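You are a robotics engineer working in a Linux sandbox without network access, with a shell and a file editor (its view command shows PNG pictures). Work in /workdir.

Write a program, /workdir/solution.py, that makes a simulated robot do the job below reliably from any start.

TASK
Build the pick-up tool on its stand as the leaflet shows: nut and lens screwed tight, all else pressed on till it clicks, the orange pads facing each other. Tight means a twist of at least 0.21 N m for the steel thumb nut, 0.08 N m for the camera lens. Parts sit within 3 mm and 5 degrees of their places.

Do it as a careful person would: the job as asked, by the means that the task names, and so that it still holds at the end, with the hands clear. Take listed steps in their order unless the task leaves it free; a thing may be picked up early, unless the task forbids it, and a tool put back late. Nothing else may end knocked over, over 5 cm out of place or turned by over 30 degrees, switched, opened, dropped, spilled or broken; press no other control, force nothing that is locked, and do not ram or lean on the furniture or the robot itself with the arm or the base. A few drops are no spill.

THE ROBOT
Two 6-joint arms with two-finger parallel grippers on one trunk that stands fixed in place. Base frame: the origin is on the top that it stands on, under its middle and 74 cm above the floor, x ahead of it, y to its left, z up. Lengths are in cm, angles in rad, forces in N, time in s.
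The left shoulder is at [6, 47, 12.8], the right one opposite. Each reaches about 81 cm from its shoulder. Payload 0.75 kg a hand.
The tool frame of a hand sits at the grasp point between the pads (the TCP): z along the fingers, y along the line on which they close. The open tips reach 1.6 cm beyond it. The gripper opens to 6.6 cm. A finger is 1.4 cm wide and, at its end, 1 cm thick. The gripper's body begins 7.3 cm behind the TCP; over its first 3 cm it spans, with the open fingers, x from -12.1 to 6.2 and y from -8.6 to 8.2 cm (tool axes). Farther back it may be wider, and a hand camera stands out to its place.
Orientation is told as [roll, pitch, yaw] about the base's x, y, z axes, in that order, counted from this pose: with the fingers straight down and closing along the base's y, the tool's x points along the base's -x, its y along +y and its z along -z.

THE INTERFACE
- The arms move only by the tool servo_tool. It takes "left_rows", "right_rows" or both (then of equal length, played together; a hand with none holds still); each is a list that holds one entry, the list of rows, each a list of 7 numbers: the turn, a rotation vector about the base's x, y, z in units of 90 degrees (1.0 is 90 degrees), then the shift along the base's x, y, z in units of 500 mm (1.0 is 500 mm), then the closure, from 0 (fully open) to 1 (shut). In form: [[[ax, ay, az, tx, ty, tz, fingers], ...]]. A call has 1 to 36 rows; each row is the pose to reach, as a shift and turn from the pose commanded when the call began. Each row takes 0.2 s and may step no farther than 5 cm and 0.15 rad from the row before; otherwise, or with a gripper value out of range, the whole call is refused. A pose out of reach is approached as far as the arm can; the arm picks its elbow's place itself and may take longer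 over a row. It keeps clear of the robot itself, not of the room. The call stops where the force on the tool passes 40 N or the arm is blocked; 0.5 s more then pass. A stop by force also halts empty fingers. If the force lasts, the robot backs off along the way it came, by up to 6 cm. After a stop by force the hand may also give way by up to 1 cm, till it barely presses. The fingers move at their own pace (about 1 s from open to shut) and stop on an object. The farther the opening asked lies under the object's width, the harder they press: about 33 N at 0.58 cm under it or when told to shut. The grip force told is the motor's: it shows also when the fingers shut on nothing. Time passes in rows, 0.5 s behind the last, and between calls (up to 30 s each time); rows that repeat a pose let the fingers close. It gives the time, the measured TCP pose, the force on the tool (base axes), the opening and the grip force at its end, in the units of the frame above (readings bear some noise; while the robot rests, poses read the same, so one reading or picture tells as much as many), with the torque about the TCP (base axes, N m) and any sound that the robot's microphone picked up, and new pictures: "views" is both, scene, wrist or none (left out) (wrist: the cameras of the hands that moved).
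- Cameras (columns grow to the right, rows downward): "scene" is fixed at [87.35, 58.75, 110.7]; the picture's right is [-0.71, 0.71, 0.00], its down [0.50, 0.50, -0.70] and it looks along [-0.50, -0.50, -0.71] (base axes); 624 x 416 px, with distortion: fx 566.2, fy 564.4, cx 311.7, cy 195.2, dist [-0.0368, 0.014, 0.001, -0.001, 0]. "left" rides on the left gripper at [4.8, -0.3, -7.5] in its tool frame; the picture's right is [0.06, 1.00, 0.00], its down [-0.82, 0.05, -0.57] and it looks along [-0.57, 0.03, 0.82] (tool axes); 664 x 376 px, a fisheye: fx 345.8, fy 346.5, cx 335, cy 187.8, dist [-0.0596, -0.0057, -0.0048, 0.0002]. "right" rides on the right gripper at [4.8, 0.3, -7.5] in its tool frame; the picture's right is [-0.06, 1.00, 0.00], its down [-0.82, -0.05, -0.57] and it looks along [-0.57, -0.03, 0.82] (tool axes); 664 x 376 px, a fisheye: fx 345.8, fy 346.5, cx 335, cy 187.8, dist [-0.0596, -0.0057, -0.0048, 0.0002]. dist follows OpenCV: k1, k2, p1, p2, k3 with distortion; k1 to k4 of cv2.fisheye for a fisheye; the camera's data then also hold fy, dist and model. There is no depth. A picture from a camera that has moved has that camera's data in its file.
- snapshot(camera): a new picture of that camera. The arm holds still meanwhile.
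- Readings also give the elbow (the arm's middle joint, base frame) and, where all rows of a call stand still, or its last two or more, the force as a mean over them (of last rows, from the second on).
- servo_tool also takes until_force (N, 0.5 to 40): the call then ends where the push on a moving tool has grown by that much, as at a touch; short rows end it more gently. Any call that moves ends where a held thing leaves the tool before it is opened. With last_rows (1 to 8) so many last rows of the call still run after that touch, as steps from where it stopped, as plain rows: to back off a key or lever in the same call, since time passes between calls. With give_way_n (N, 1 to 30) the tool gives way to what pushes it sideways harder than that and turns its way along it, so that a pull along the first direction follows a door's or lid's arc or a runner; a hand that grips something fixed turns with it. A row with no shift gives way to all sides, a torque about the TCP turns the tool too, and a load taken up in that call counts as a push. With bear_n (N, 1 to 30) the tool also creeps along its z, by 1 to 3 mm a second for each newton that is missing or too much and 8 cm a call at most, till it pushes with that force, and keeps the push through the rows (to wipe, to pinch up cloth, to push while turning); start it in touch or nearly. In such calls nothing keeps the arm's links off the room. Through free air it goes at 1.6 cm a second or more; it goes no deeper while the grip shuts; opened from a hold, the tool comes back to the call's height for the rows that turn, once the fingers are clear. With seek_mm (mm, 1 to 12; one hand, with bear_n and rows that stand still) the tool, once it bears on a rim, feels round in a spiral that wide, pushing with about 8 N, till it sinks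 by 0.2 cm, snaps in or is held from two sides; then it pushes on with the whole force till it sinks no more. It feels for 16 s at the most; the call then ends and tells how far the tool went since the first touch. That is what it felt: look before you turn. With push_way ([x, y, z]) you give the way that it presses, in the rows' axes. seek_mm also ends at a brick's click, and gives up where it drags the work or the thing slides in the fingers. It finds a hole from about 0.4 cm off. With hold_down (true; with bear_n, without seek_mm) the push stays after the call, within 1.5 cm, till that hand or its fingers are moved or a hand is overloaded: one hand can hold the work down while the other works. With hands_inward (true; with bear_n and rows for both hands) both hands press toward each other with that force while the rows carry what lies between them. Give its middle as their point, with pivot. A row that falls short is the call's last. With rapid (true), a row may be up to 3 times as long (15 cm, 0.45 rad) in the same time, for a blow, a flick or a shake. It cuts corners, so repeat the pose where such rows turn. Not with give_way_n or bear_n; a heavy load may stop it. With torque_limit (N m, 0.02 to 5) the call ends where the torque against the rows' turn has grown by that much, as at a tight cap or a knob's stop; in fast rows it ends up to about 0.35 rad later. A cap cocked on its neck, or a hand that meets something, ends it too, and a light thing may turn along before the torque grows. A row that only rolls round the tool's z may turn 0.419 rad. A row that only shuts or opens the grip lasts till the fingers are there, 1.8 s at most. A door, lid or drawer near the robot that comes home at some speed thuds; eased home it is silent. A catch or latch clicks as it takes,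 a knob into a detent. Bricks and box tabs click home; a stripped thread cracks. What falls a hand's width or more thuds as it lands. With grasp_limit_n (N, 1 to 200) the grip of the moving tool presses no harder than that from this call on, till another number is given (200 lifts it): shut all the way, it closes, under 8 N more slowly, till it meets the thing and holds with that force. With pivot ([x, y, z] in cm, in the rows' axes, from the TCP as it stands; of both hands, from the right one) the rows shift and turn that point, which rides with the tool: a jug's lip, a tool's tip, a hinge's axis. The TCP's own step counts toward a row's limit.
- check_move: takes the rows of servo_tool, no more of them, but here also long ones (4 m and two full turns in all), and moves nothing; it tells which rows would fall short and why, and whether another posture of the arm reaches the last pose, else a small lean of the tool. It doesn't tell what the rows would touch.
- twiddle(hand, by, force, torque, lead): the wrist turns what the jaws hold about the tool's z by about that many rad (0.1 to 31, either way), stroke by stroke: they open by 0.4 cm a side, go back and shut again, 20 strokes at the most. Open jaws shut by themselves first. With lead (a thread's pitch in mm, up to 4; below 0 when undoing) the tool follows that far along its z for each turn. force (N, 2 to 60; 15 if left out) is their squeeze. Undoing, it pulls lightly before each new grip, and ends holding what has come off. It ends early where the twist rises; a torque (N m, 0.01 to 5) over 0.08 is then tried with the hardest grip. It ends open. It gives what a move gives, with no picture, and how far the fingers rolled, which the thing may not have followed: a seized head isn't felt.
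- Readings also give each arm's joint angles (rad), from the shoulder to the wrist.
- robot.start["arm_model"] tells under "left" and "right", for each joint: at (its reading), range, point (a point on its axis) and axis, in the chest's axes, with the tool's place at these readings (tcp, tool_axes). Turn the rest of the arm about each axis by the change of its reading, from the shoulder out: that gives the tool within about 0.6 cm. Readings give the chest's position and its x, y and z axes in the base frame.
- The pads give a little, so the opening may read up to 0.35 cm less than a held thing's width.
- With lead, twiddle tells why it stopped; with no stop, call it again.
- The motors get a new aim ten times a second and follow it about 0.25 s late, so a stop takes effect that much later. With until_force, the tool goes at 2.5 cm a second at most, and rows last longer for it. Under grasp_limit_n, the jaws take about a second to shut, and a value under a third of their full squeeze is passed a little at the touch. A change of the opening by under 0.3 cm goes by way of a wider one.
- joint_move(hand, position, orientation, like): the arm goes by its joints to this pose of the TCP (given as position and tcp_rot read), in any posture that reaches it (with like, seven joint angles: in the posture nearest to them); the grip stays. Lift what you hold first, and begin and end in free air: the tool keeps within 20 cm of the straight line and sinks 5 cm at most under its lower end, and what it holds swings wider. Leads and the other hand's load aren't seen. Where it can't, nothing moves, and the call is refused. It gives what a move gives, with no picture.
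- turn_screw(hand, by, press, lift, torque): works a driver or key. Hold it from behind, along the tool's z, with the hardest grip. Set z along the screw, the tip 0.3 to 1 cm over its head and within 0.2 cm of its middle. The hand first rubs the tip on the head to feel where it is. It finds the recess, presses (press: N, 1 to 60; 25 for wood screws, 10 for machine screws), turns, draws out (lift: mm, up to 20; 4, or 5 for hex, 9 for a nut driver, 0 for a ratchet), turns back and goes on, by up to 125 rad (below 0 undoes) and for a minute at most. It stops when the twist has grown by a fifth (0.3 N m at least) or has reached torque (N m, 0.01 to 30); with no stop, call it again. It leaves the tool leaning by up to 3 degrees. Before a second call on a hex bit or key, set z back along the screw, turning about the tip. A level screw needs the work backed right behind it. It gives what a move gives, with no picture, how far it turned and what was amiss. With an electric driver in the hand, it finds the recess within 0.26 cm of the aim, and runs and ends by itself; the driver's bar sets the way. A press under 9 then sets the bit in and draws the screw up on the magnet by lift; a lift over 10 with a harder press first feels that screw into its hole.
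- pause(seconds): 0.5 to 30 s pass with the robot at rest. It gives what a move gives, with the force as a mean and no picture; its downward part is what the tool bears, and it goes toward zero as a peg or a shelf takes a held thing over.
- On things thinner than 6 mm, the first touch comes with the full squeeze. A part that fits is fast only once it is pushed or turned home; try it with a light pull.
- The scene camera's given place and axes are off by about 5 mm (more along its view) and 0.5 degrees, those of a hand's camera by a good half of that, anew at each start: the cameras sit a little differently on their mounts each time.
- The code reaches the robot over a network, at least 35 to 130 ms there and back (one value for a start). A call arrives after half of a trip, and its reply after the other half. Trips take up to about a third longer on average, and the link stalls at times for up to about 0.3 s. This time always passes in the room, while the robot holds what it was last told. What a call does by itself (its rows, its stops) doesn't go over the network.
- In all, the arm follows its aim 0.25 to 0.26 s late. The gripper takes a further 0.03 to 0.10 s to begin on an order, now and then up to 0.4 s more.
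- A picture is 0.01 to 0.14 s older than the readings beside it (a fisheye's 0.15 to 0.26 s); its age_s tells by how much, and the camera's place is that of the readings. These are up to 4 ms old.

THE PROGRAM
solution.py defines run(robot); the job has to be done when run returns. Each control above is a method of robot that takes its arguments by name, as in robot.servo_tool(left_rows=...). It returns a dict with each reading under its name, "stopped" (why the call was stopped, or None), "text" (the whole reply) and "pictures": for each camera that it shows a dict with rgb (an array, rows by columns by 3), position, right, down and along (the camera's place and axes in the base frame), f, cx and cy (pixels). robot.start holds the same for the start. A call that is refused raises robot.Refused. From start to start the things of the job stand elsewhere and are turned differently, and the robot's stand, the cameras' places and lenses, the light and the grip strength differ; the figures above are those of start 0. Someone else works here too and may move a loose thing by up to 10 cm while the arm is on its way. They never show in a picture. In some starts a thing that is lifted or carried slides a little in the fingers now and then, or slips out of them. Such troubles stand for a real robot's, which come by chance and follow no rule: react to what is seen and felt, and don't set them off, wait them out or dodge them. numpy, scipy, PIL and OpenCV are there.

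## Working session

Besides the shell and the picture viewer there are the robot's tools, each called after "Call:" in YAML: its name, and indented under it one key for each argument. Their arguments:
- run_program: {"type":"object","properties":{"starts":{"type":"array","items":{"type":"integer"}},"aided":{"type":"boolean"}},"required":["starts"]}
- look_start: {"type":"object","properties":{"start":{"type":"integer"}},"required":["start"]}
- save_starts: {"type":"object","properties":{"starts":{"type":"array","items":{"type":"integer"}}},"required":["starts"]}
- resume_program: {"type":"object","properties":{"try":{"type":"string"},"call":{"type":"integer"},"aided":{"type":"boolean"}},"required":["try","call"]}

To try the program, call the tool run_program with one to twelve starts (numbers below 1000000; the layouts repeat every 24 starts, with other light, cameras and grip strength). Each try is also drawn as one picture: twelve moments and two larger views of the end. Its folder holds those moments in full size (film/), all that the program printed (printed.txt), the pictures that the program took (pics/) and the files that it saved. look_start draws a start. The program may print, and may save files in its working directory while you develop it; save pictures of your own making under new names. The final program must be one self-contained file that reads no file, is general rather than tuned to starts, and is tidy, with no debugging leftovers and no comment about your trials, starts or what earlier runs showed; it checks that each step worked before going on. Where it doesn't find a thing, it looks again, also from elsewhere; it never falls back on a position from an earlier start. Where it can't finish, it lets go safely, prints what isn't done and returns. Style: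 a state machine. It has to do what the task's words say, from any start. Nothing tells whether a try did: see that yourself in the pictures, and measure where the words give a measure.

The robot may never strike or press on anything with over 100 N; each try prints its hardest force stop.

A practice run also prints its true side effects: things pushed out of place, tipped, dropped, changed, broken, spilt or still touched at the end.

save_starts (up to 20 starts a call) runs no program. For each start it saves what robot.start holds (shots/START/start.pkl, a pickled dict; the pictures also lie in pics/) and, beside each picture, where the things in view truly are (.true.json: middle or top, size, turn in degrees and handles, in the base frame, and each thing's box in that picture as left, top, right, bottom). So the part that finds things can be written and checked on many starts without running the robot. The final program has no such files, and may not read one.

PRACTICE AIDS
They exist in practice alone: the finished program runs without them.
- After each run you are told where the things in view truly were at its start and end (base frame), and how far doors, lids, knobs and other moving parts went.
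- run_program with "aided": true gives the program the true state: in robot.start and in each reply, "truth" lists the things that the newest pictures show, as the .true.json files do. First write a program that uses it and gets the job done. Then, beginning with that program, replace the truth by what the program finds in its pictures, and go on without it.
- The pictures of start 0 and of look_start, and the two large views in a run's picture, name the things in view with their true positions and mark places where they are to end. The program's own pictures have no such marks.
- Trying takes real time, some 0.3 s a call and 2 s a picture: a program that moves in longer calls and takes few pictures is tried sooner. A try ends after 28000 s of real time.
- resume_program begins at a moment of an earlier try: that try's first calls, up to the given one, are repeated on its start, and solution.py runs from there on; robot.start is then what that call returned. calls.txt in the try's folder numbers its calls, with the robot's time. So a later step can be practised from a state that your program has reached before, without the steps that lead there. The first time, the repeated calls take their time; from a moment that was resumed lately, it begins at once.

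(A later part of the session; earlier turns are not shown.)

```bash
cd /workdir; ls; ls runs | tail -20; wc -l src/*
```

```text
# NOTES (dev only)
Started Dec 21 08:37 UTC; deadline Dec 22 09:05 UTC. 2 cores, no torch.
build.py
dev
lay.py
mont.py
pics
runs
shots
solution.py
src
src_bak10
src_bak11
src_bak12
src_bak13
src_bak6
src_bak7
src_bak8
src_bak9
start0
v
046_start102
046_start103
046_start104
046_start105
046_start96
046_start97
046_start99
047_start129
047_start84
047_start85
047_start86
047_start87
047_start88
047_start90
047_start91
047_start92
047_start93
047_start94
047_start95
x044_57
    14 src/ORDER
    87 src/a_base.py
    74 src/b_models.py
   122 src/b_shape.py
   193 src/c_view.py
    33 src/d_kin.py
    79 src/e_belief.py
   259 src/f_arm.py
   240 src/g_find.py
   117 src/g_measure.py
   202 src/h_plan.py
   370 src/i_cell.py
   190 src/i_plan.py
   165 src/i_world.py
   269 src/j_job.py
  2414 total
```

```bash
cd /workdir; cat build.py; cat dev/wrap.py dev/dbg.py dev/quiet.py; cat dev/resume.txt 2>/dev/null; python3 build.py dev/wrap.py dev/dbg.py dev/quiet.py; python3 -c "import ast;ast.parse(open('solution.py').read())"; wc -l solution.py; df -h /workdir | tail -1; du -sh runs
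```

```text
#!/usr/bin/env python3
"""build.py [dev files...]: concatenates src (+ dev files) into solution.py"""
import sys
parts=[open('/workdir/src/'+l.strip()).read().strip('\n') for l in open('/workdir/src/ORDER') if l.strip()]
parts+=[open(f).read().strip('\n') for f in sys.argv[1:]]
s='\n\n\n'.join(parts)+'\n'
compile(s,'solution.py','exec')
open('/workdir/solution.py','w').write(s); print(s.count('\n'),'lines')
import pickle, time, sys, traceback
np.set_printoptions(precision=2,suppress=True,linewidth=170)
class Logged:
    def __init__(s,robot,n=0):
        s.Refused=robot.Refused; s._r=robot; s.start=robot.start; s.n=n; s.f=open('calls.pkl','wb'); s.truth={}; s.last=robot.start; s._rec('start',{},robot.start); s.t0=time.time()
    def _rec(s,name,kw,r):
        import os; os.makedirs('snaps',exist_ok=True); q=dict(r); q['pictures']={}
        for h,p in (r.get('pictures') or {}).items():
            cv2.imwrite(f'snaps/{s.n}_{h}.png',np.ascontiguousarray(p['rgb'][...,::-1]),[cv2.IMWRITE_PNG_COMPRESSION,1]); q['pictures'][h]={**p,'rgb':f'snaps/{s.n}_{h}.png'}
        pickle.dump((s.n,name,kw,q),s.f); s.f.flush()
        if r.get('truth') and r.get('pictures'): s.truth=r['truth']
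    def __getattr__(s,name):
        def call(**kw):
            s.n+=1
            r=getattr(s._r,name)(**kw); s._rec(name,kw,r)
            if 'left_position' in r: s.last=r
            return r
        return call
def notes(r): return ' | '.join(l for l in r['text'].split('\n') if not l.startswith(('t:','left_','right_','chest','left joints allow','right joints allow')))
KIND={'adapter plate':'plate','steel thumb nut':'nut','red air coupling':'red coupling','blue air coupling':'blue coupling','black camera':'camera','camera lens':'lens','ring light':'ring light','white diffuser':'diffuser','gripper body':'gripper body','vacuum block':'vacuum block','gripper finger':'finger','suction cup':'cup','finger rest':'rest'}
def true_pose(t):
    return flat(t['centre'][0],t['centre'][1],t['foot_top_z'][0],t['yaw']*DEG)@flat(-0.15*(t['name']=='gripper finger'),0)
def truth_list(tr):
    if isinstance(tr,dict): tr=tr.get('things') or [t for v in tr.values() if isinstance(v,list) for t in v]
    return [t for t in tr if t['name'] in KIND]
def register():
    import types
    m=types.ModuleType('<run_path>'); m.__dict__.update(globals()); sys.modules['<run_path>']=m
def load_state(run,n):
    import glob
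    register(); return pickle.load(open(glob.glob(f'/workdir/runs/{run}*/state{n}.pkl')[0],'rb'))
import os,glob,functools
cv2.setNumThreads(1)
R=None; _print=print
def log(*a): _print(f'[{R.n} {R.last["t"]:.0f}s]',*a,flush=True)
def hy(T): return f"{yaw_of(T@pose((0,0,0),DOWN))/DEG:.0f}/{np.degrees(np.arcsin(np.clip(T[2,0],-1,1))):.0f}"
def desc(p): return f"{p.part.kind} {p.part.at[:2,3].round()} {p.arm.side[0]} c{p.cost:.1f} w{p.width:.2f} {hy(p.part.at@p.grip)}>{hy(p.seat.at()@p.grip)}"+('' if p.seat.base else f' MOVE to {p.seat.place[:3,3]} up{p.seat.place[2,2]:.1f}')
def rel(seat,at):
    d=inverse(seat.at())@at; return np.r_[d[:3,3]*10,np.degrees([np.arctan2(d[0,2],d[2,2]),np.arctan2(d[1,2],d[2,2]),yaw_of(d)])].round(1)
def hook(cls,name):
    def deco(after):
        f=getattr(cls,name)
        @functools.wraps(f)
        def g(s,*a,**k):
            r=f(s,*a,**k); after(r,s,*a,**k); return r
        setattr(cls,name,g)
    return deco
_obs=World.observe
def observe(s,a,loose=()):
    was=a.held.at if a.held else None
    r=_obs(s,a,loose)
    log(' see',' '.join(f'{t.kind[:4]}:{t.support*100:.0f}' for t in s.things if t.support), f'SLID {(a.held.at-was)[:3,3]*10} {twist_between(was,a.held.at)[:3]/DEG}' if a.held and np.linalg.norm((a.held.at-was)[:3,3])>.15 else '')
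    return r
World.observe=observe
@hook(World,'merit')
def _(r,s,shot,t): log(' merit',t.kind,round(r,2))
@hook(World,'prune')
def _(r,s): log('SURVEY missing',s.missing())
def gs(r): return ' '.join(f"{k[:4]}{m:.2f}({at[0,3]:.0f},{at[1,3]:.0f},{at[2,3]:.1f},t{tilt_of(at)/DEG:.0f})" for m,k,at in sorted(r,key=lambda g:-g[0])[:6])
_distinct=distinct
def distinct(g,least):
    r=_distinct(g,least)
    if least!=SURE and g: log(' hints' if least==0 else f' inspected>{least:.2f}',gs(r if least==0 else list({(x[1],round(tilt_of(x[2]))):x for x in sorted(g,key=lambda x:x[0])}.values())))
    return r
TR=[]
_miss=Arm.miss
def trace(name):
    f=getattr(Arm,name)
    def g(s,*a,**k):
        goal=a[0]; tr=[]; ramp=s.ramp
        def ramp2(*aa,**kk):
            r=ramp(*aa,**kk); tr.append(-_miss(s,goal)*10); return r
        tr.append(-_miss(s,goal)*10); s.ramp=ramp2; sn=s.snaps
        try: r=f(s,*a,**k)
        finally: del s.ramp
        s.last_sink=tr[-1]
        if name=='press' or s.held or not r or len(a)>1:
            log(f' {name}',r if name=='sink' else a[1],'SNAP' if s.snaps>sn else '',' '.join('%.1f/%.0f'%(t[2],np.hypot(*t[:2])*10) for t in tr),'xy',tr[-1][:2].round(1))
        return r
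    setattr(Arm,name,g)
for _n in ('sink','press'): trace(_n)
@hook(Cell,'insert')
def _(r,s,a,seat): log(' inserted',r,rel(seat,a.tool@a.held.at),'grip',a.reply[a.side+'_grasp_force'])
@hook(Cell,'stroke')
def _(r,s,a,angle,rows,sq,tw): log(f' stroke {r[0]:.2f}/{angle:.2f} {r[1]} sq{sq} tw{tw} at',a.last_sink.round(1))
@hook(Cell,'stroke_range')
def _(r,s,a,part): log(' range',np.round(r,2),'at',round(a.q[5],2))
@hook(Arm,'reset_aim')
def _(r,s): log(' reset_aim')
@hook(Cell,'sits')
def _(r,s,a,part,seat,h,least): s.last_sit=rel(seat,part.at)
@hook(Job,'check')
def _(r,s):
    p=s.plan; tr=[t for t in truth_list(R.truth or []) if KIND[t['name']]==p.part.kind]
    t=min(tr,key=lambda t:np.hypot(*(p.part.at[:2,3]-t['centre'][:2])),default=None)
    log('CHECK',p.part.kind,r.name,f'sup{p.part.support:.2f}',s.cell.last_sit,'' if t is None else f"true {t['centre'][:2]} z{t['foot_top_z'][0]} yaw{t['yaw']} tilt{t['tilt']}")
_reseat=Cell.reseat
def reseat(s,p,q):
    log('RESEAT',q,desc(p).split(' MOVE')[0]); r=_reseat(s,p,q); log(' reseated',r); return r
Cell.reseat=reseat
_choose=Job.choose
def choose(s):
    register(); r=s.cell.robot
    for o in s.cell.arms+[s.cell]: o.robot=None
    pickle.dump(s,open(f'state{R.nread}.pkl','wb'))
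    for o in s.cell.arms+[s.cell]: o.robot=r
    n=R.nread; t0=time.time(); st=_choose(s); log(f'== state{n} real {time.time()-R.t0:.0f}s',desc(s.plan) if st is State.PICK else st.name,f'({time.time()-t0:.0f}s)'); return st
Job.choose=choose
class TooLong(Exception): pass
def run(robot):
    global R
    R=Logged(robot); R.nread=0; rec=R._rec
    def _rec(name,kw,r):
        rec(name,kw,r)
        if time.time()-R.t0>4300: raise TooLong()
        if 'left_position' in r:
            R.nread=R.n; R.last=r
            if r.get('heard') or r['stopped'] or 'out of reach' in r['text']: log('  !',r.get('heard') or '',(r['stopped'] or notes(r)[:160]*(not r.get('heard'))).replace('; the commanded pose is now the measured one',''))
    R._rec=_rec
    if robot.start['t']>0:
        run_,n=open('/workdir/dev/resume.txt').read().split(); job=load_state(run_,int(n)); c=job.cell; R.n=R.nread=int(n)
        for o in c.arms+[c]: o.robot=R
        for t in c.things+c.fixtures: t.shape=SHAPES[t.kind]
        for a in c.arms: a.take(robot.start)
        for a in c.arms:
            if np.abs(a.aim-a.q).max()>.045: a.sag=np.array([0,-.02,.005,0,-.015,0]); a.lead=np.zeros(6); a.reset_aim(); a.hold(2); a.free=True
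        job.run(State.CHOOSE)
    else:
        try: Job(R).run()
        except TooLong: log('END cut short')
    log('END real',round(time.time()-R.t0))
def print(*a):
    log(*a)
_out=open('log.txt','w')
def log(*a):
    s=' '.join(map(str,(f'[{R.n} {R.last["t"]:.0f}s]',*a))); _out.write(s+'\n'); _out.flush()
    if str(a[0]).startswith(('Trouble','Not','No ','The ','END')): _print(s)
036_start0 254
2569 lines
2569 solution.py
/dev/vda        252G   19G   63G  24% /
18G	runs
```

```bash
cd /workdir; cat src/j_job.py src/i_cell.py
```

```text
# ----------------------------------------------------------------------------------------
# The job, as a state machine
# ----------------------------------------------------------------------------------------

Step = namedtuple("Step", "kind base place")
STEPS = [
    Step("plate", "stand", flat(0, 0, STAND_TOP)),
    Step("nut", "stand", flat(0, 0, STAND_TOP + 2.4)),
    Step("blue coupling", "plate", flat(0.8, -3.8, 0.8)),
    Step("red coupling", "plate", flat(-2.6, -3.8, 0.8)),
    Step("vacuum block", "plate", flat(6.2, 3.3, 0.8)),
    Step("gripper body", "plate", flat(6.2, -1.8, 0.8)),
    Step("camera", "plate", flat(-6.6, 0, 0.8)),
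    Step("lens", "camera", flat(0, 0, 4.45)),
    Step("cup", "vacuum block", flat(-1.6, 0, 5.45)),
    Step("cup", "vacuum block", flat(1.6, 0, 5.45)),
    Step("finger", "gripper body", flat(-1.6, 0, 4.05)),
    Step("finger", "gripper body", flat(1.6, 0, 4.05, np.pi)),
    Step("ring light", "lens", flat(0, 0, 2.05)),
    Step("diffuser", "ring light", flat(0, 0, 0.9)),
]

State = Enum("State", "SURVEY SEARCH CHOOSE PICK SET_DOWN BRING INSERT CHECK PRESS TIGHTEN RESEAT RECOVER PARK END")


class Job:
    """Each state is a method that does its work and gives the next state; any trouble leads to RECOVER."""

    MOST_TROUBLES, MOST_TRIES, MOST_RESEATS = 16, 5, 14
    SQUEEZES = (6, 9, 14, HARD)

    def __init__(self, robot):
        self.cell = Cell(robot)
        self.mounted, self.spots, self.reseats = [], [], []
        self.plan = self.home = self.handled = None
        self.troubles = self.moves = self.tries = self.pushes = self.snaps = 0
        self.surveyed = self.tight = False

    def run(self, state=State.SURVEY):
        while state is not State.END:
            try:
                state = getattr(self, state.name.lower())()
            except (Trouble, self.cell.robot.Refused) as trouble:
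                print(f"Trouble: {trouble}.")
                self.troubles += 1
                state = State.RECOVER if self.troubles < self.MOST_TROUBLES + 4 else State.END
        left = [step.kind for step in STEPS[len(self.mounted):]]
        if left:
            print("Not mounted:", ", ".join(left))
        if self.unclipped() > 0:
            print("Not all the mounted parts are clicked in.")
        elif not left:
            print("The tool is built.")

    def unclipped(self):
        """How many of the mounted parts have come unclipped, by the sounds that were heard."""
        return sum(clicks(part.kind) for part in self.mounted) - sum(arm.snaps - arm.pops for arm in self.cell.arms)

    def is_fast(self):
        """Whether the part in work has been turned tight or has clicked, if it needs to."""
        kind = self.plan.part.kind
        return self.tight if kind in THREADS else not clicks(kind) or self.plan.arm.snaps > self.snaps

    def badly_held(self, least):
        """Whether the part in the hand was seen with less than the least support, or has tipped in the jaws."""
        return self.plan.part.support < least or tilt_of(self.plan.grip @ self.plan.part.at) > 16 * DEG

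    def lose(self, part):
        """Gives up the belief on where a part is, so that it will be searched for."""
        if part in self.cell.things:
            self.cell.drop(part)
            self.spots.append(part.at[:3, 3] * (1, 1, 0))

    def survey(self):
        self.cell.survey()
        self.surveyed = True
        return State.SEARCH

    def search(self):
        self.plan, spots, self.spots = None, self.spots, []
        needed = [kind for step in STEPS[len(self.mounted):][:1] for kind in (step.kind, step.base)]
        self.cell.search(needed, spots)
        if needed and not (self.loose_parts() and self.cell.all_of(needed[1])):
            print("Not found:", ", ".join(self.cell.missing()))
            return State.PARK
        return State.CHOOSE

    def loose_parts(self):
        """The parts at hand for the next step."""
        return [part for part in self.cell.all_of(STEPS[len(self.mounted)].kind) if part not in self.mounted]

    def seat(self, ahead=0):
        step = STEPS[len(self.mounted) + ahead]
        return Seat(self.cell.all_of(step.base)[0], step.place)

    def plan_for(self, part, ahead=0):
        return Planner(self.cell, part).mounting(self.seat(ahead), 5 + 8 * self.moves)

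    def sequel_cost(self, plan):
        """The cost of mounting the other part of a pair after the one of this plan."""
        part = plan.part
        at, part.at = part.at, self.seat().at()
        sequel = self.plan_for(next(other for other in self.loose_parts() if other is not part), 1)
        part.at = at
        return sequel.cost if sequel else 99

    def as_built(self, count):
        """Stand-ins for the parts of the first steps, in the places that they are to have."""
        things = self.cell.all_of("stand")
        for step in STEPS[:count]:
            base = next(thing for thing in things if thing.kind == step.base)
            things.append(Thing(step.kind, base.at @ step.place, base))
        return things[1:]

    def rescue(self):
        """A plan to move a part from where the tool, as it grows, would keep the hands off it; if there is one."""
        cell = self.cell
        for kind, count in {step.kind: count for count, step in enumerate(STEPS) if count}.items():
            for part in (part for part in cell.all_of(kind) if gap(part, cell.all_of("stand")[0]) < 6):
                later, planner = Planner(cell, part, cell.obstacles(more=self.as_built(count))).gripping(), Planner(cell, part)
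                cost = later.cost if later else np.inf
                now = planner.gripping() if cost > 11 else None
                if now and now.cost < cost - 4 and (plan := planner.moving()):
                    return plan
        return None

    def clearing(self, part):
        """A plan to move the loose part that most keeps the hands off this one; if that would help."""
        cell = self.cell
        loose = [thing for thing in cell.things if thing.kind in HANDLING and thing not in (part, *self.mounted)]
        plan = loose and Planner(cell, part, cell.obstacles(*loose)).gripping()
        if not plan or Planner(cell, part).gripping():
            return None
        hand = apply(part.at @ plan.grip, hand_points(plan.width + 1.2))
        return Planner(cell, min(loose, key=lambda thing: Obstacles([thing], cell.surroundings).room(hand))).moving()

    def choose(self):
        self.plan = None
        if self.unclipped() <= 0:
            self.reseats = []
        elif len(self.reseats) < self.MOST_RESEATS:
            return State.RESEAT
        if len(self.mounted) == len(STEPS) or self.troubles >= self.MOST_TROUBLES:
            return State.PARK
        self.plan = self.rescue() if not self.mounted and self.moves < 4 else None
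        if self.plan:
            return State.PICK
        parts = self.loose_parts()
        plans = list(filter(None, map(self.plan_for, parts))) or list(filter(None, [self.clearing(parts[0])]))
        if not plans:
            self.troubles += 3
            for part in parts:
                self.lose(part)
            raise Trouble(f"no hand can get at the {parts[0].kind}")
        self.plan = priced(plans, self.sequel_cost)[0] if len(plans) > 1 else plans[0]
        return State.PICK

    def pick(self):
        self.handled = self.plan.part
        self.handled.base = None
        if self.handled.kind == "plate" and self.plan.seat.base:
            self.cell.preview(self.plan)
        self.cell.grasp(self.plan, self.handled.merit - 0.07 - 0.04 * min(self.troubles, 4))
        self.home, self.tries = Seat(None, self.handled.at), 0
        self.home = self.cell.lift(self.plan)
        return State.BRING if self.plan.seat.base else State.SET_DOWN

    def set_down(self):
        self.cell.set_down(self.plan.arm, self.plan.seat)
        self.lose(self.plan.part)
        self.troubles, self.moves = self.troubles + 1, self.moves + 1
        return State.SEARCH

    def bring(self):
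        self.pushes, self.snaps, self.tight = 0, self.plan.arm.snaps, False
        self.cell.bring(self.plan.arm, self.plan.seat)
        if self.badly_held(HELD_FIT - 0.08):
            raise Trouble(f"the {self.plan.part.kind} has shifted too far in the hand")
        return State.INSERT

    def insert(self):
        """Each further try with the same grip aims a little to another side of the seat."""
        cell, arm, part, seat = self.cell, self.plan.arm, self.plan.part, self.plan.seat
        aside = turn(Z * 2.4 * self.troubles) @ X * 0.13 * (self.tries > 0)
        cell.insert(arm, Seat(seat.base, seat.place @ pose(aside)))
        cell.withdraw(arm, cell.let_go(arm, seat, resting_height(part.kind)))
        return State.CHECK

    def check(self):
        """A part that sits in its place is made fast if it is not yet; any other is taken up anew."""
        part, fast = self.plan.part, self.is_fast()
        height, least = (0.3, 0.25) if fast else (HANDLING[part.kind].inside + 0.1, GOOD_FIT)
        if fast:
            self.cell.rest_on(part, self.plan.seat)
        if not self.cell.sits(self.plan.arm, part, self.plan.seat, height, least) or not fast and self.pushes == 2:
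            print(f"Trouble: the {part.kind} does not sit in its place.")
            self.troubles, part.base = self.troubles + 2, None
            if part.support < GOOD_FIT:
                self.lose(part)
            return State.SEARCH
        if not fast:
            return State.TIGHTEN if part.kind in THREADS else State.PRESS
        self.cell.rest_on(part, self.plan.seat)
        self.mounted.append(part)
        self.troubles, self.moves, self.cell.failed = 0, 0, []
        return State.SEARCH

    def press(self):
        """A part that is down on its seat and bears a second push without a sound has clicked unheard."""
        arm, part = self.plan.arm, self.plan.part
        self.pushes += 1
        borne = self.cell.push_home(arm, part)
        if borne and self.pushes == 2 and not self.is_fast() and (part.at - self.plan.seat.at())[2, 3] < 0.2:
            arm.snaps += 1
        return State.CHECK

    def tighten(self):
        self.cell.screw(self.plan.arm, self.plan.part, self.plan.seat)
        self.tight = True
        return State.CHECK

    def reseat(self):
        """Tries the clipped parts in turn with ever firmer grips, first the lowest under the part that was handled last."""
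        clipped, stack = [part for part in self.mounted if clicks(part.kind)], self.handled.stack()

        def rank(part):
            unlikely = 2.5 * (len(part.stack()) > 3) if part in stack else 4 + max(0, gap(part, self.handled))
            return unlikely + self.reseats.count(part)

        part = min(clipped, key=rank)
        squeeze = HARD if part.kind in STIFF else self.SQUEEZES[self.reseats.count(part) % len(self.SQUEEZES)]
        self.reseats.append(part)
        planner = Planner(self.cell, part)
        overhung = any(other.kind == "ring light" and part in other.stack()[:-1] for other in clipped)
        plan = planner.ducking() if overhung else planner.gripping()
        if plan and self.cell.reseat(plan, squeeze):
            self.reseats[-1] = None
        return State.CHOOSE

    def recover(self):
        cell, plan = self.cell, self.plan
        unclipped = self.unclipped()
        for arm in cell.arms:
            cell.back_off(arm)
        if plan and plan.arm.held:
            if self.unclipped() > max(unclipped, 0) and plan.seat.base and plan.seat.base.kind == "plate":
                plan.arm.snaps += 1  # it came off with a pop, so it had clicked unheard
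            self.tries += 1
            if self.tries >= self.MOST_TRIES or self.troubles >= self.MOST_TROUBLES or self.badly_held(HELD_FIT):
                self.plan = plan._replace(seat=self.home)
                cell.failed.append((plan.arm, self.home.at() @ plan.grip))
            return State.BRING if self.plan.seat.base else State.SET_DOWN
        if self.troubles >= self.MOST_TROUBLES:
            return State.PARK
        if plan and plan.part in cell.things:
            if plan.part.base:
                return State.CHECK
            cell.failed.append((plan.arm, plan.part.at @ plan.grip))
            self.lose(plan.part)
        return State.SEARCH if self.surveyed else State.SURVEY

    def park(self):
        for arm in self.cell.arms:
            self.cell.park(arm)
        return State.END


def run(robot):
    Job(robot).run()
# ----------------------------------------------------------------------------------------
# The skills of the hands
# ----------------------------------------------------------------------------------------

TOUCH, GENTLE, HARD = 2, 3.5, 200
STIFF = ("blue coupling", "red coupling", "ring light")
LOOKOUTS = [(22, 10, 40), (18, 26, 40), (22, 34, -40), (18, 18, -140)]


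def resting_height(kind):
    """How far above its seat a part is let go."""
    return THREADS[kind].start if kind in THREADS else 0.0


def clicks(kind):
    return kind != "plate" and kind not in THREADS


class Cell(World):
    def __init__(self, robot):
        super().__init__(robot)
        self.failed = []

    def travel(self, arm, goal):
        self.make_way(arm)
        self.go(arm, goal)

    def make_way(self, arm):
        for other in self.arms:
            if other is not arm:
                self.park(other)

    def park(self, arm):
        goal = downward(28, 40 * arm.sign, 22, 0)
        if np.linalg.norm((arm.tool - goal)[:3, 3]) > 3:
            self.go(arm, goal)

    def go(self, arm, goal):
        path = next(filter(arm.can_follow, routes(arm, within_reach(arm, goal), self.obstacles())), None)
        if path is None:
            raise Trouble(f"the {arm.side} hand has no way there")
        if not arm.follow(path, holds=2):
            raise Trouble(f"the {arm.side} arm stopped on its way")
        if np.abs(arm.aim - arm.q).max() > 0.06:
            arm.sag = np.clip(arm.sag, -0.02, 0.02)
            arm.reset_aim()
            arm.glide(within_reach(arm, goal), 0.5, holds=2)

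    def allowed(self, arm, tool, slack=0.0):
        """Whether the robot's guard against meeting itself lets the arm come down to a pose, and so far round it."""
        self.make_way(arm)
        around = [arm.joints(flat(*(slack * turn(Z * angle) @ (1, 0, -0.7))) @ tool) for angle in QUARTERS if slack]
        nearly = within_reach(arm, above(tool, 3 * leans_back(tool)))
        for via in ([], [downward(26, 20 * arm.sign, 22, 0)]):
            stops = [within_reach(arm, raised(end, max(0, 20 - end[2, 3]))) for end in (arm.tool, *via, nearly)]
            path = arm.paced(arm.q, [arm.joints(stop) for stop in stops], 2) + arm.line(nearly, 2, stops[-1]) + arm.line(tool, 1, nearly)
            if arm.can_follow(path, around):
                return True
        return False

    # Looking

    def lookouts(self, sweep):
        """Poses from which the hands' cameras see the whole bench; each sweep looks from elsewhere."""
< truncated lines 334-354 >
...."""
        obstacles, choices = self.obstacles(), []
        for arm, yaw, lean, back in product(self.arms, ROUND[::2], leans, (0, 7)):
            tool = downward(0, 0, 0, yaw, lean * DEG)
            tool[:3, 3] = spot - apply(tool, arm.mount[:3, 3] + (distance + back) * np.array([-0.34, 0, 0.94]))
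            cost, eye = hand_cost(arm, tool, FULL_OPENING, obstacles), apply(tool, arm.mount[:3, 3])
            hand = apply(tool, hand_points(FULL_OPENING))
            if cost < 12 and min(self.surroundings.room(hand), obstacles.room(hand)) > 2:
                cost += back / 2 + (leans[0] - lean) / 15 + np.abs(arm.joints(tool) - arm.q).max() / 2
                cost += 6 * (obstacles.room(np.linspace(spot, eye, 16)[2:]) < 0.5)
                cost += max(0, 12 - np.linalg.norm(eye - unlike.camera()[:3, 3])) / 3 if unlike else 0
                choices.append((cost, arm, tool))
        for _, arm, tool in sorted(choices, key=lambda choice: choice[0])[:16]:
            if self.allowed(arm, tool):
                arm.set_jaws(FULL_OPENING)
                self.travel(arm, tool)
                return [self.observe(arm)]
        return []

    def inspect(self, spot, distance, hints, least):
        """Looks at a spot from above and aslant, and notes the missing things that both pictures bear out."""
        for shot in self.look_at(spot, distance):
            scan = self.scan(shot)
            guesses = scan.reweigh(hints, 8, 0.5) + scan.guesses(self.missing(), least - 0.15)
            guesses = [guess for guess in guesses if guess[0] > least - 0.07 and near(guess, spot) and self.vacant(*guess[1:])]
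            for other in self.look_at(spot, distance, (-14, -2, 10), shot) if guesses else ():
                guesses = [((first[0] + second[0]) / 2, *first[1:]) for first, second in zip(guesses, self.scan(other).reweigh(guesses, 3, 0.2))]
            for merit, kind, at in distinct(guesses, least):
                if self.vacant(kind, at):
                    self.add(kind, at, resting_doubt(at, 2, 4, 0.25, 0.15)).merit = min(merit, SURE)

    def follow_up(self, shots, least=SURE - 0.03):
        """Takes a close look at whatever the pictures hint at of the missing things, however they lie."""
        hints, tried = [hint for shot in shots for hint in self.scan(shot).guesses(self.missing(), least - 0.15)], []
        for hint in distinct(hints, 0):
            _, kind, at = hint
            if len(tried) < 2 + len(shots) // 2 and self.vacant(kind, at) and not any(near(hint, spot) for spot in tried):
                tried.append(apply(at, SHAPES[kind].middle))
                close = sorted((hint for hint in hints if near(hint, tried[-1])), key=lambda hint: -hint[0])
                self.inspect(tried[-1], 19 + SHAPES[kind].radius, close[:4], least)

    def search(self, kinds, spots):
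        """Looks about the spots for whatever is missing, then all over the bench while one of these kinds is.

        Each sweep is content with a fainter likeness.
        """
        for spot in spots:
            if self.missing():
                self.follow_up(self.look_at(spot, 30))
        for sweep in range(3):
            shots = []
            for arm, goal in self.lookouts(sweep):
                if set(kinds) & set(self.missing()) and self.allowed(arm, goal):
                    self.travel(arm, goal)
                    shots.append(self.observe(arm))
                    self.follow_up(shots[-1:], SURE + 0.05)
            if set(kinds) & set(self.missing()):
                self.follow_up(shots, SURE - 0.07 * (sweep + 1))

    # Picking and putting

    def clearance(self, part, tool):
        """How far the jaws must rise from a pose to be clear of a part."""
        return top_of(part.shape, part.at) - apply(tool, jaw_points(2))[:, 2].min()

    def overhead(self, tool, least, room=1.5):
        """The hand lifted from a pose by at least so much, and till it has this room to open wide among the things."""
        obstacles = self.obstacles()
        poses = [above(tool, least + more) for more in range(12)]
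        return next((at for at in poses if obstacles.room(apply(at, jaw_points(FULL_OPENING))) > room), poses[-1])

    def preview(self, plan):
        """Sights a seat with the empty hand, from where it will later hold a part that hides the seat."""
        plan.arm.set_jaws(FULL_OPENING)
        for height in (6, 2):
            self.travel(plan.arm, plan.seat.at(HANDLING[plan.part.kind].entry + height) @ plan.grip)
            self.observe(plan.arm)

    def grasp(self, plan, least, squeeze=HARD):
        """Brings the open jaws round a part, making sure on the way that it is still there, and shuts them."""
        arm, part = plan.arm, plan.part
        clear = self.clearance(part, part.at @ plan.grip)
        arm.set_jaws(FULL_OPENING)
        self.travel(arm, self.overhead(part.at @ plan.grip, clear + 4, 2.7))
        if self.merit(self.observe(arm, [part]), part) < least:
            raise Trouble(f"the {part.kind} is not where it was")
        arm.grip(plan.width + 1.2)
        arm.glide(above(part.at @ plan.grip, clear + 0.7), 0.8, holds=2)
        if self.merit(self.observe(arm), part) < least - 0.3:
            raise Trouble(f"the {part.kind} is not where it was")
        arm.glide(part.at @ plan.grip, 0.25)
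        if arm.reply["stopped"] or np.linalg.norm(arm.miss(part.at @ plan.grip)) > 0.55:
            raise Trouble(f"the hand did not get down to the {part.kind}")
        arm.grip(0, grasp_limit_n=squeeze)
        if abs(arm.opening - plan.width + 0.1) > 0.45:
            raise Trouble(f"the grip on the {part.kind} failed")

    def lift(self, plan):
        """Takes up the gripped part, first drawing it out if it lies under the arm's base; gives the place it left."""
        arm, part = plan.arm, plan.part
        nearest = min((apply(part.at, part.shape.hull) - arm.shoulder)[:, :2], key=np.linalg.norm)
        out = unit(nearest) * max(0, 10.5 - np.linalg.norm(nearest))
        left = Seat(None, flat(*out) @ part.at)
        part.at = inverse(arm.tool) @ part.at
        part.at[1, 3] -= (part.at @ plan.grip)[1, 3]
        part.holder, part.base, arm.held, arm.width = arm, None, part, arm.opening
        carry = adjoint(inverse(part.at))
        self.belief.reset(part, carry @ spread([0.7, 1.5, 1], [0.12, 0.05, 0.12]) @ carry.T)
        if out.any():
            arm.glide(flat(*out, 0.3) @ arm.tool, 0.5)
        arm.glide((above if leans_back(arm.tool) else raised)(arm.tool, 3), 0.8)
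        self.observe(arm)
        return left

    def holding(self, arm, seat, height=0.0):
        """The hand's pose that has the held part at a height above its seat."""
        return seat.at(height) @ inverse(arm.held.at)

    def height(self, arm, seat):
        return -arm.miss(self.holding(arm, seat))[2]

    def set_down(self, arm, seat):
        """Puts the held part on the bench."""
        self.travel(arm, self.holding(arm, seat, 3))
        self.observe(arm)
        arm.hover(self.holding(arm, seat), 0.8)
        arm.sink(self.holding(arm, seat, -0.3), 0.6)
        self.withdraw(arm, self.let_go(arm, seat))

    def bring(self, arm, seat):
        """Carries the held part to above its counterpart.

        A part that goes on another that is only clipped in is held gently from there on: when it snaps
        home out of a hard grip, it jerks the other loose.
        """
        self.travel(arm, self.holding(arm, seat, HANDLING[arm.held.kind].entry + 3))
        if seat.base.kind not in ("stand", "plate"):
            arm.grip(0, grasp_limit_n=GENTLE)
        self.observe(arm)

    def insert(self, arm, seat):
        """Puts the held part on its counterpart and presses it as far as the grip allows."""
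        part, snaps, how = arm.held, arm.snaps, HANDLING[arm.held.kind]
        level = how.entry - 0.7 if part.kind == "plate" else resting_height(part.kind) - 0.15
        arm.hover(self.holding(arm, seat, level), how.entry - level + 1.1)
        self.observe(arm)
        arm.sink(self.holding(arm, seat, level), how.entry - level - 0.15)
        if part.kind == "plate" and self.height(arm, seat) < how.entry - 0.3:
            arm.glide(self.holding(arm, seat), 0.12)
            arm.sink(self.holding(arm, seat, 0.1), how.entry)
        elif seat.base.kind == "plate" and arm.snaps == snaps and self.height(arm, seat) < how.entry + 0.2:
            arm.press(self.holding(arm, seat, -0.3), 18)
        if arm.snaps == snaps:
            self.observe(arm)
            miss = arm.miss(self.holding(arm, seat))
            if -miss[2] > how.inside or np.hypot(*miss[:2]) > 0.25 or clicks(part.kind) and not how.pressing:
                raise Trouble(f"the {part.kind} does not go in")

    def let_go(self, arm, seat, height=0.0):
        """Opens the jaws a little, leaving the held part at a height above its seat; gives the part."""
        part = arm.part_with()
        self.rest_on(part, seat, height)
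        arm.grip(arm.opening + 1.1)
        return part

    def rest_on(self, part, seat, height=0.0):
        if seat.base:
            part.at = seat.at(height) @ flat(0, 0, 0, yaw_of(inverse(seat.at()) @ part.at) * (symmetry(part.kind) > 4))
        part.base = seat.base
        self.belief.reset(part, spread(1, 0.1))

    def withdraw(self, arm, part):
        arm.glide(self.overhead(arm.tool, self.clearance(part, arm.tool) + 1.5), 0.7, holds=2)

    def push_home(self, arm, part):
        """Presses with the fingertips on top of a part that is below them; true if it bore them."""
        snaps = arm.snaps
        arm.grip(HANDLING[part.kind].pressing)
        lowest_edge = (0.25 + np.clip(-4 * arm.tool[2, 0], -0.6, 0.6), 0, TIP)
        goal = arm.reaching(apply(part.at, Z * part.shape.high[2]), lowest_edge)
        arm.hover(goal, 1.0)
        borne = not arm.sink(raised(goal, -0.5), 0.5)
        if arm.snaps == snaps and part.kind in STIFF:
            arm.press(raised(goal, -0.9), 21)
        arm.rise(2.5)
        arm.glide(self.overhead(goal, 2.5), 0.7)
        arm.grip(FULL_OPENING)
        return borne

    def sits(self, arm, part, seat, height, least):
        """Whether the hand's camera shows a part on its seat, or no more than a height above it, with the least support."""
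        tall = part.shape.high[2]
        for rise in (0, 4):
            if rise:
                arm.glide(within_reach(arm, above(arm.tool, rise)), holds=2)
            shot = self.observe(arm, [part])
            off = inverse(seat.at()) @ part.at
            top = apply(off, Z * tall) - Z * tall
            if (np.hypot(*top[:2]) < 0.25 + 0.04 * tall and top[2] < height and tilt_of(off) < (4 + 16 / part.shape.radius) * DEG
                    and (part.support > least or self.merit(shot, part) > 0.7)):
                return True
        return False

    def back_off(self, arm):
        """Frees a hand from whatever it has met; a part that it carries stays in it."""
        if arm.closure > 0.95:
            arm.grip(0 if arm.held else arm.opening + 1.1, grasp_limit_n=HARD)
        if arm.tool[2, 3] < 18:
            arm.glide(within_reach(arm, (raised if arm.held else above)(arm.tool, 4)), 0.5, holds=2)
            arm.distrust()

    def reseat(self, plan, squeeze):
        """Holds a mounted part and slides the hand down on it; true if it clicked."""
        arm, snaps = plan.arm, plan.arm.snaps
        self.grasp(plan, 0.5, squeeze)
        goal = raised(arm.tool, -0.35)
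        if arm.snaps == snaps:
            arm.sink(goal, 1)
        if arm.snaps == snaps and squeeze == HARD:
            arm.press(raised(goal, -0.4), 18)
        arm.grip(plan.width + 1.2)
        self.withdraw(arm, plan.part)
        return arm.snaps > snaps

    # Screwing

    def stroke_range(self, arm, part):
        """Between which angles the wrist can roll round a part that stands between the open jaws."""
        obstacles = self.obstacles(part)

        def crowding(q):
            tool = arm.tool_at(q)
            return hand_cost(arm, tool, arm.opening, obstacles) - min(strain(arm, tool), 99)

        for most in (3, 1, 0.3, np.inf):
            ends = []
            for step in np.outer((-0.1, 0.1), np.eye(6)[5]):
                q = arm.q
                while crowding(q + step) < most:
                    q = q + step
                ends.append(q)
            if ends[1][5] - ends[0][5] > 1.2 and arm.can_follow(arm.paced(arm.q, ends)):
                return max(ends[0][5], -2.8), min(ends[1][5], 2.8)
        raise Trouble(f"the hand has no room to turn the {part.kind}")

    def wind_back(self, arm, part, angle):
        """Rolls the open jaws to an angle and lets them down round a part, so that the arm will follow its thread."""
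        lifted = arm.aim + arm.nudge(Z * 1.5)
        roll = np.eye(6)[5] * (angle - arm.aim[5])
        arm.play([lifted, lifted + roll, arm.aim + arm.nudge(Z * 0.4) + roll])
        if not arm.sink(arm.reaching(apply(part.at, Z * HANDLING[part.kind].tips))):
            raise Trouble(f"the hand did not get down to the {part.kind}")

    def stroke(self, arm, angle, rows, squeeze, twist):
        """Grips a part, turns it clockwise under a light push and eases off; gives the angle and whether it resisted."""
        rest, start = arm.aim, arm.q[5]
        arm.grip(0, grasp_limit_n=TOUCH)
        arm.ramp(rest + arm.load(-Z * 7), 2, 0, grasp_limit_n=squeeze)
        arm.roll(angle, rows, torque_limit=twist)
        resisted, angle = "torque" in (arm.reply["stopped"] or ""), arm.q[5] - start
        arm.ramp(np.r_[rest[:5], arm.q[5]], 1, 0)
        return angle, resisted

    def screw(self, arm, part, seat):
        """Turns a part that stands below the open jaws till it resists the full twist twice running."""
        thread, opening = THREADS[part.kind], arm.opening
        length, twists = 2 * np.pi * thread.start / thread.pitch, thread.tight
        upright = downward(*apply(part.at, Z * (HANDLING[part.kind].tips + TIP)), yaw_of(arm.tool @ pose(rotation=DOWN)))
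        arm.hover(upright, 0.4)
        low, high = self.stroke_range(arm, part)
        turned, resistances = 0.0, 0
        while turned < length + 20:
            part.at = seat.at(max(0, thread.start * (1 - turned / length)))
            self.wind_back(arm, part, low)
            if resistances or turned > length + 5:
                angle, resisted = self.stroke(arm, 1.0, 25, thread.hard, twists[0])
                if not resisted and turned > length:
                    twists = twists[1:] or twists
            else:
                angle, resisted = self.stroke(arm, high - low, 1, thread.squeeze, thread.snug)
            arm.grip(opening)
            turned, resistances = turned + max(angle, 0.5), (resistances + 1) * resisted
            if resistances == 3:
                part.at = seat.at()
                return self.withdraw(arm, part)
        raise Trouble(f"the {part.kind} does not get tight")
```

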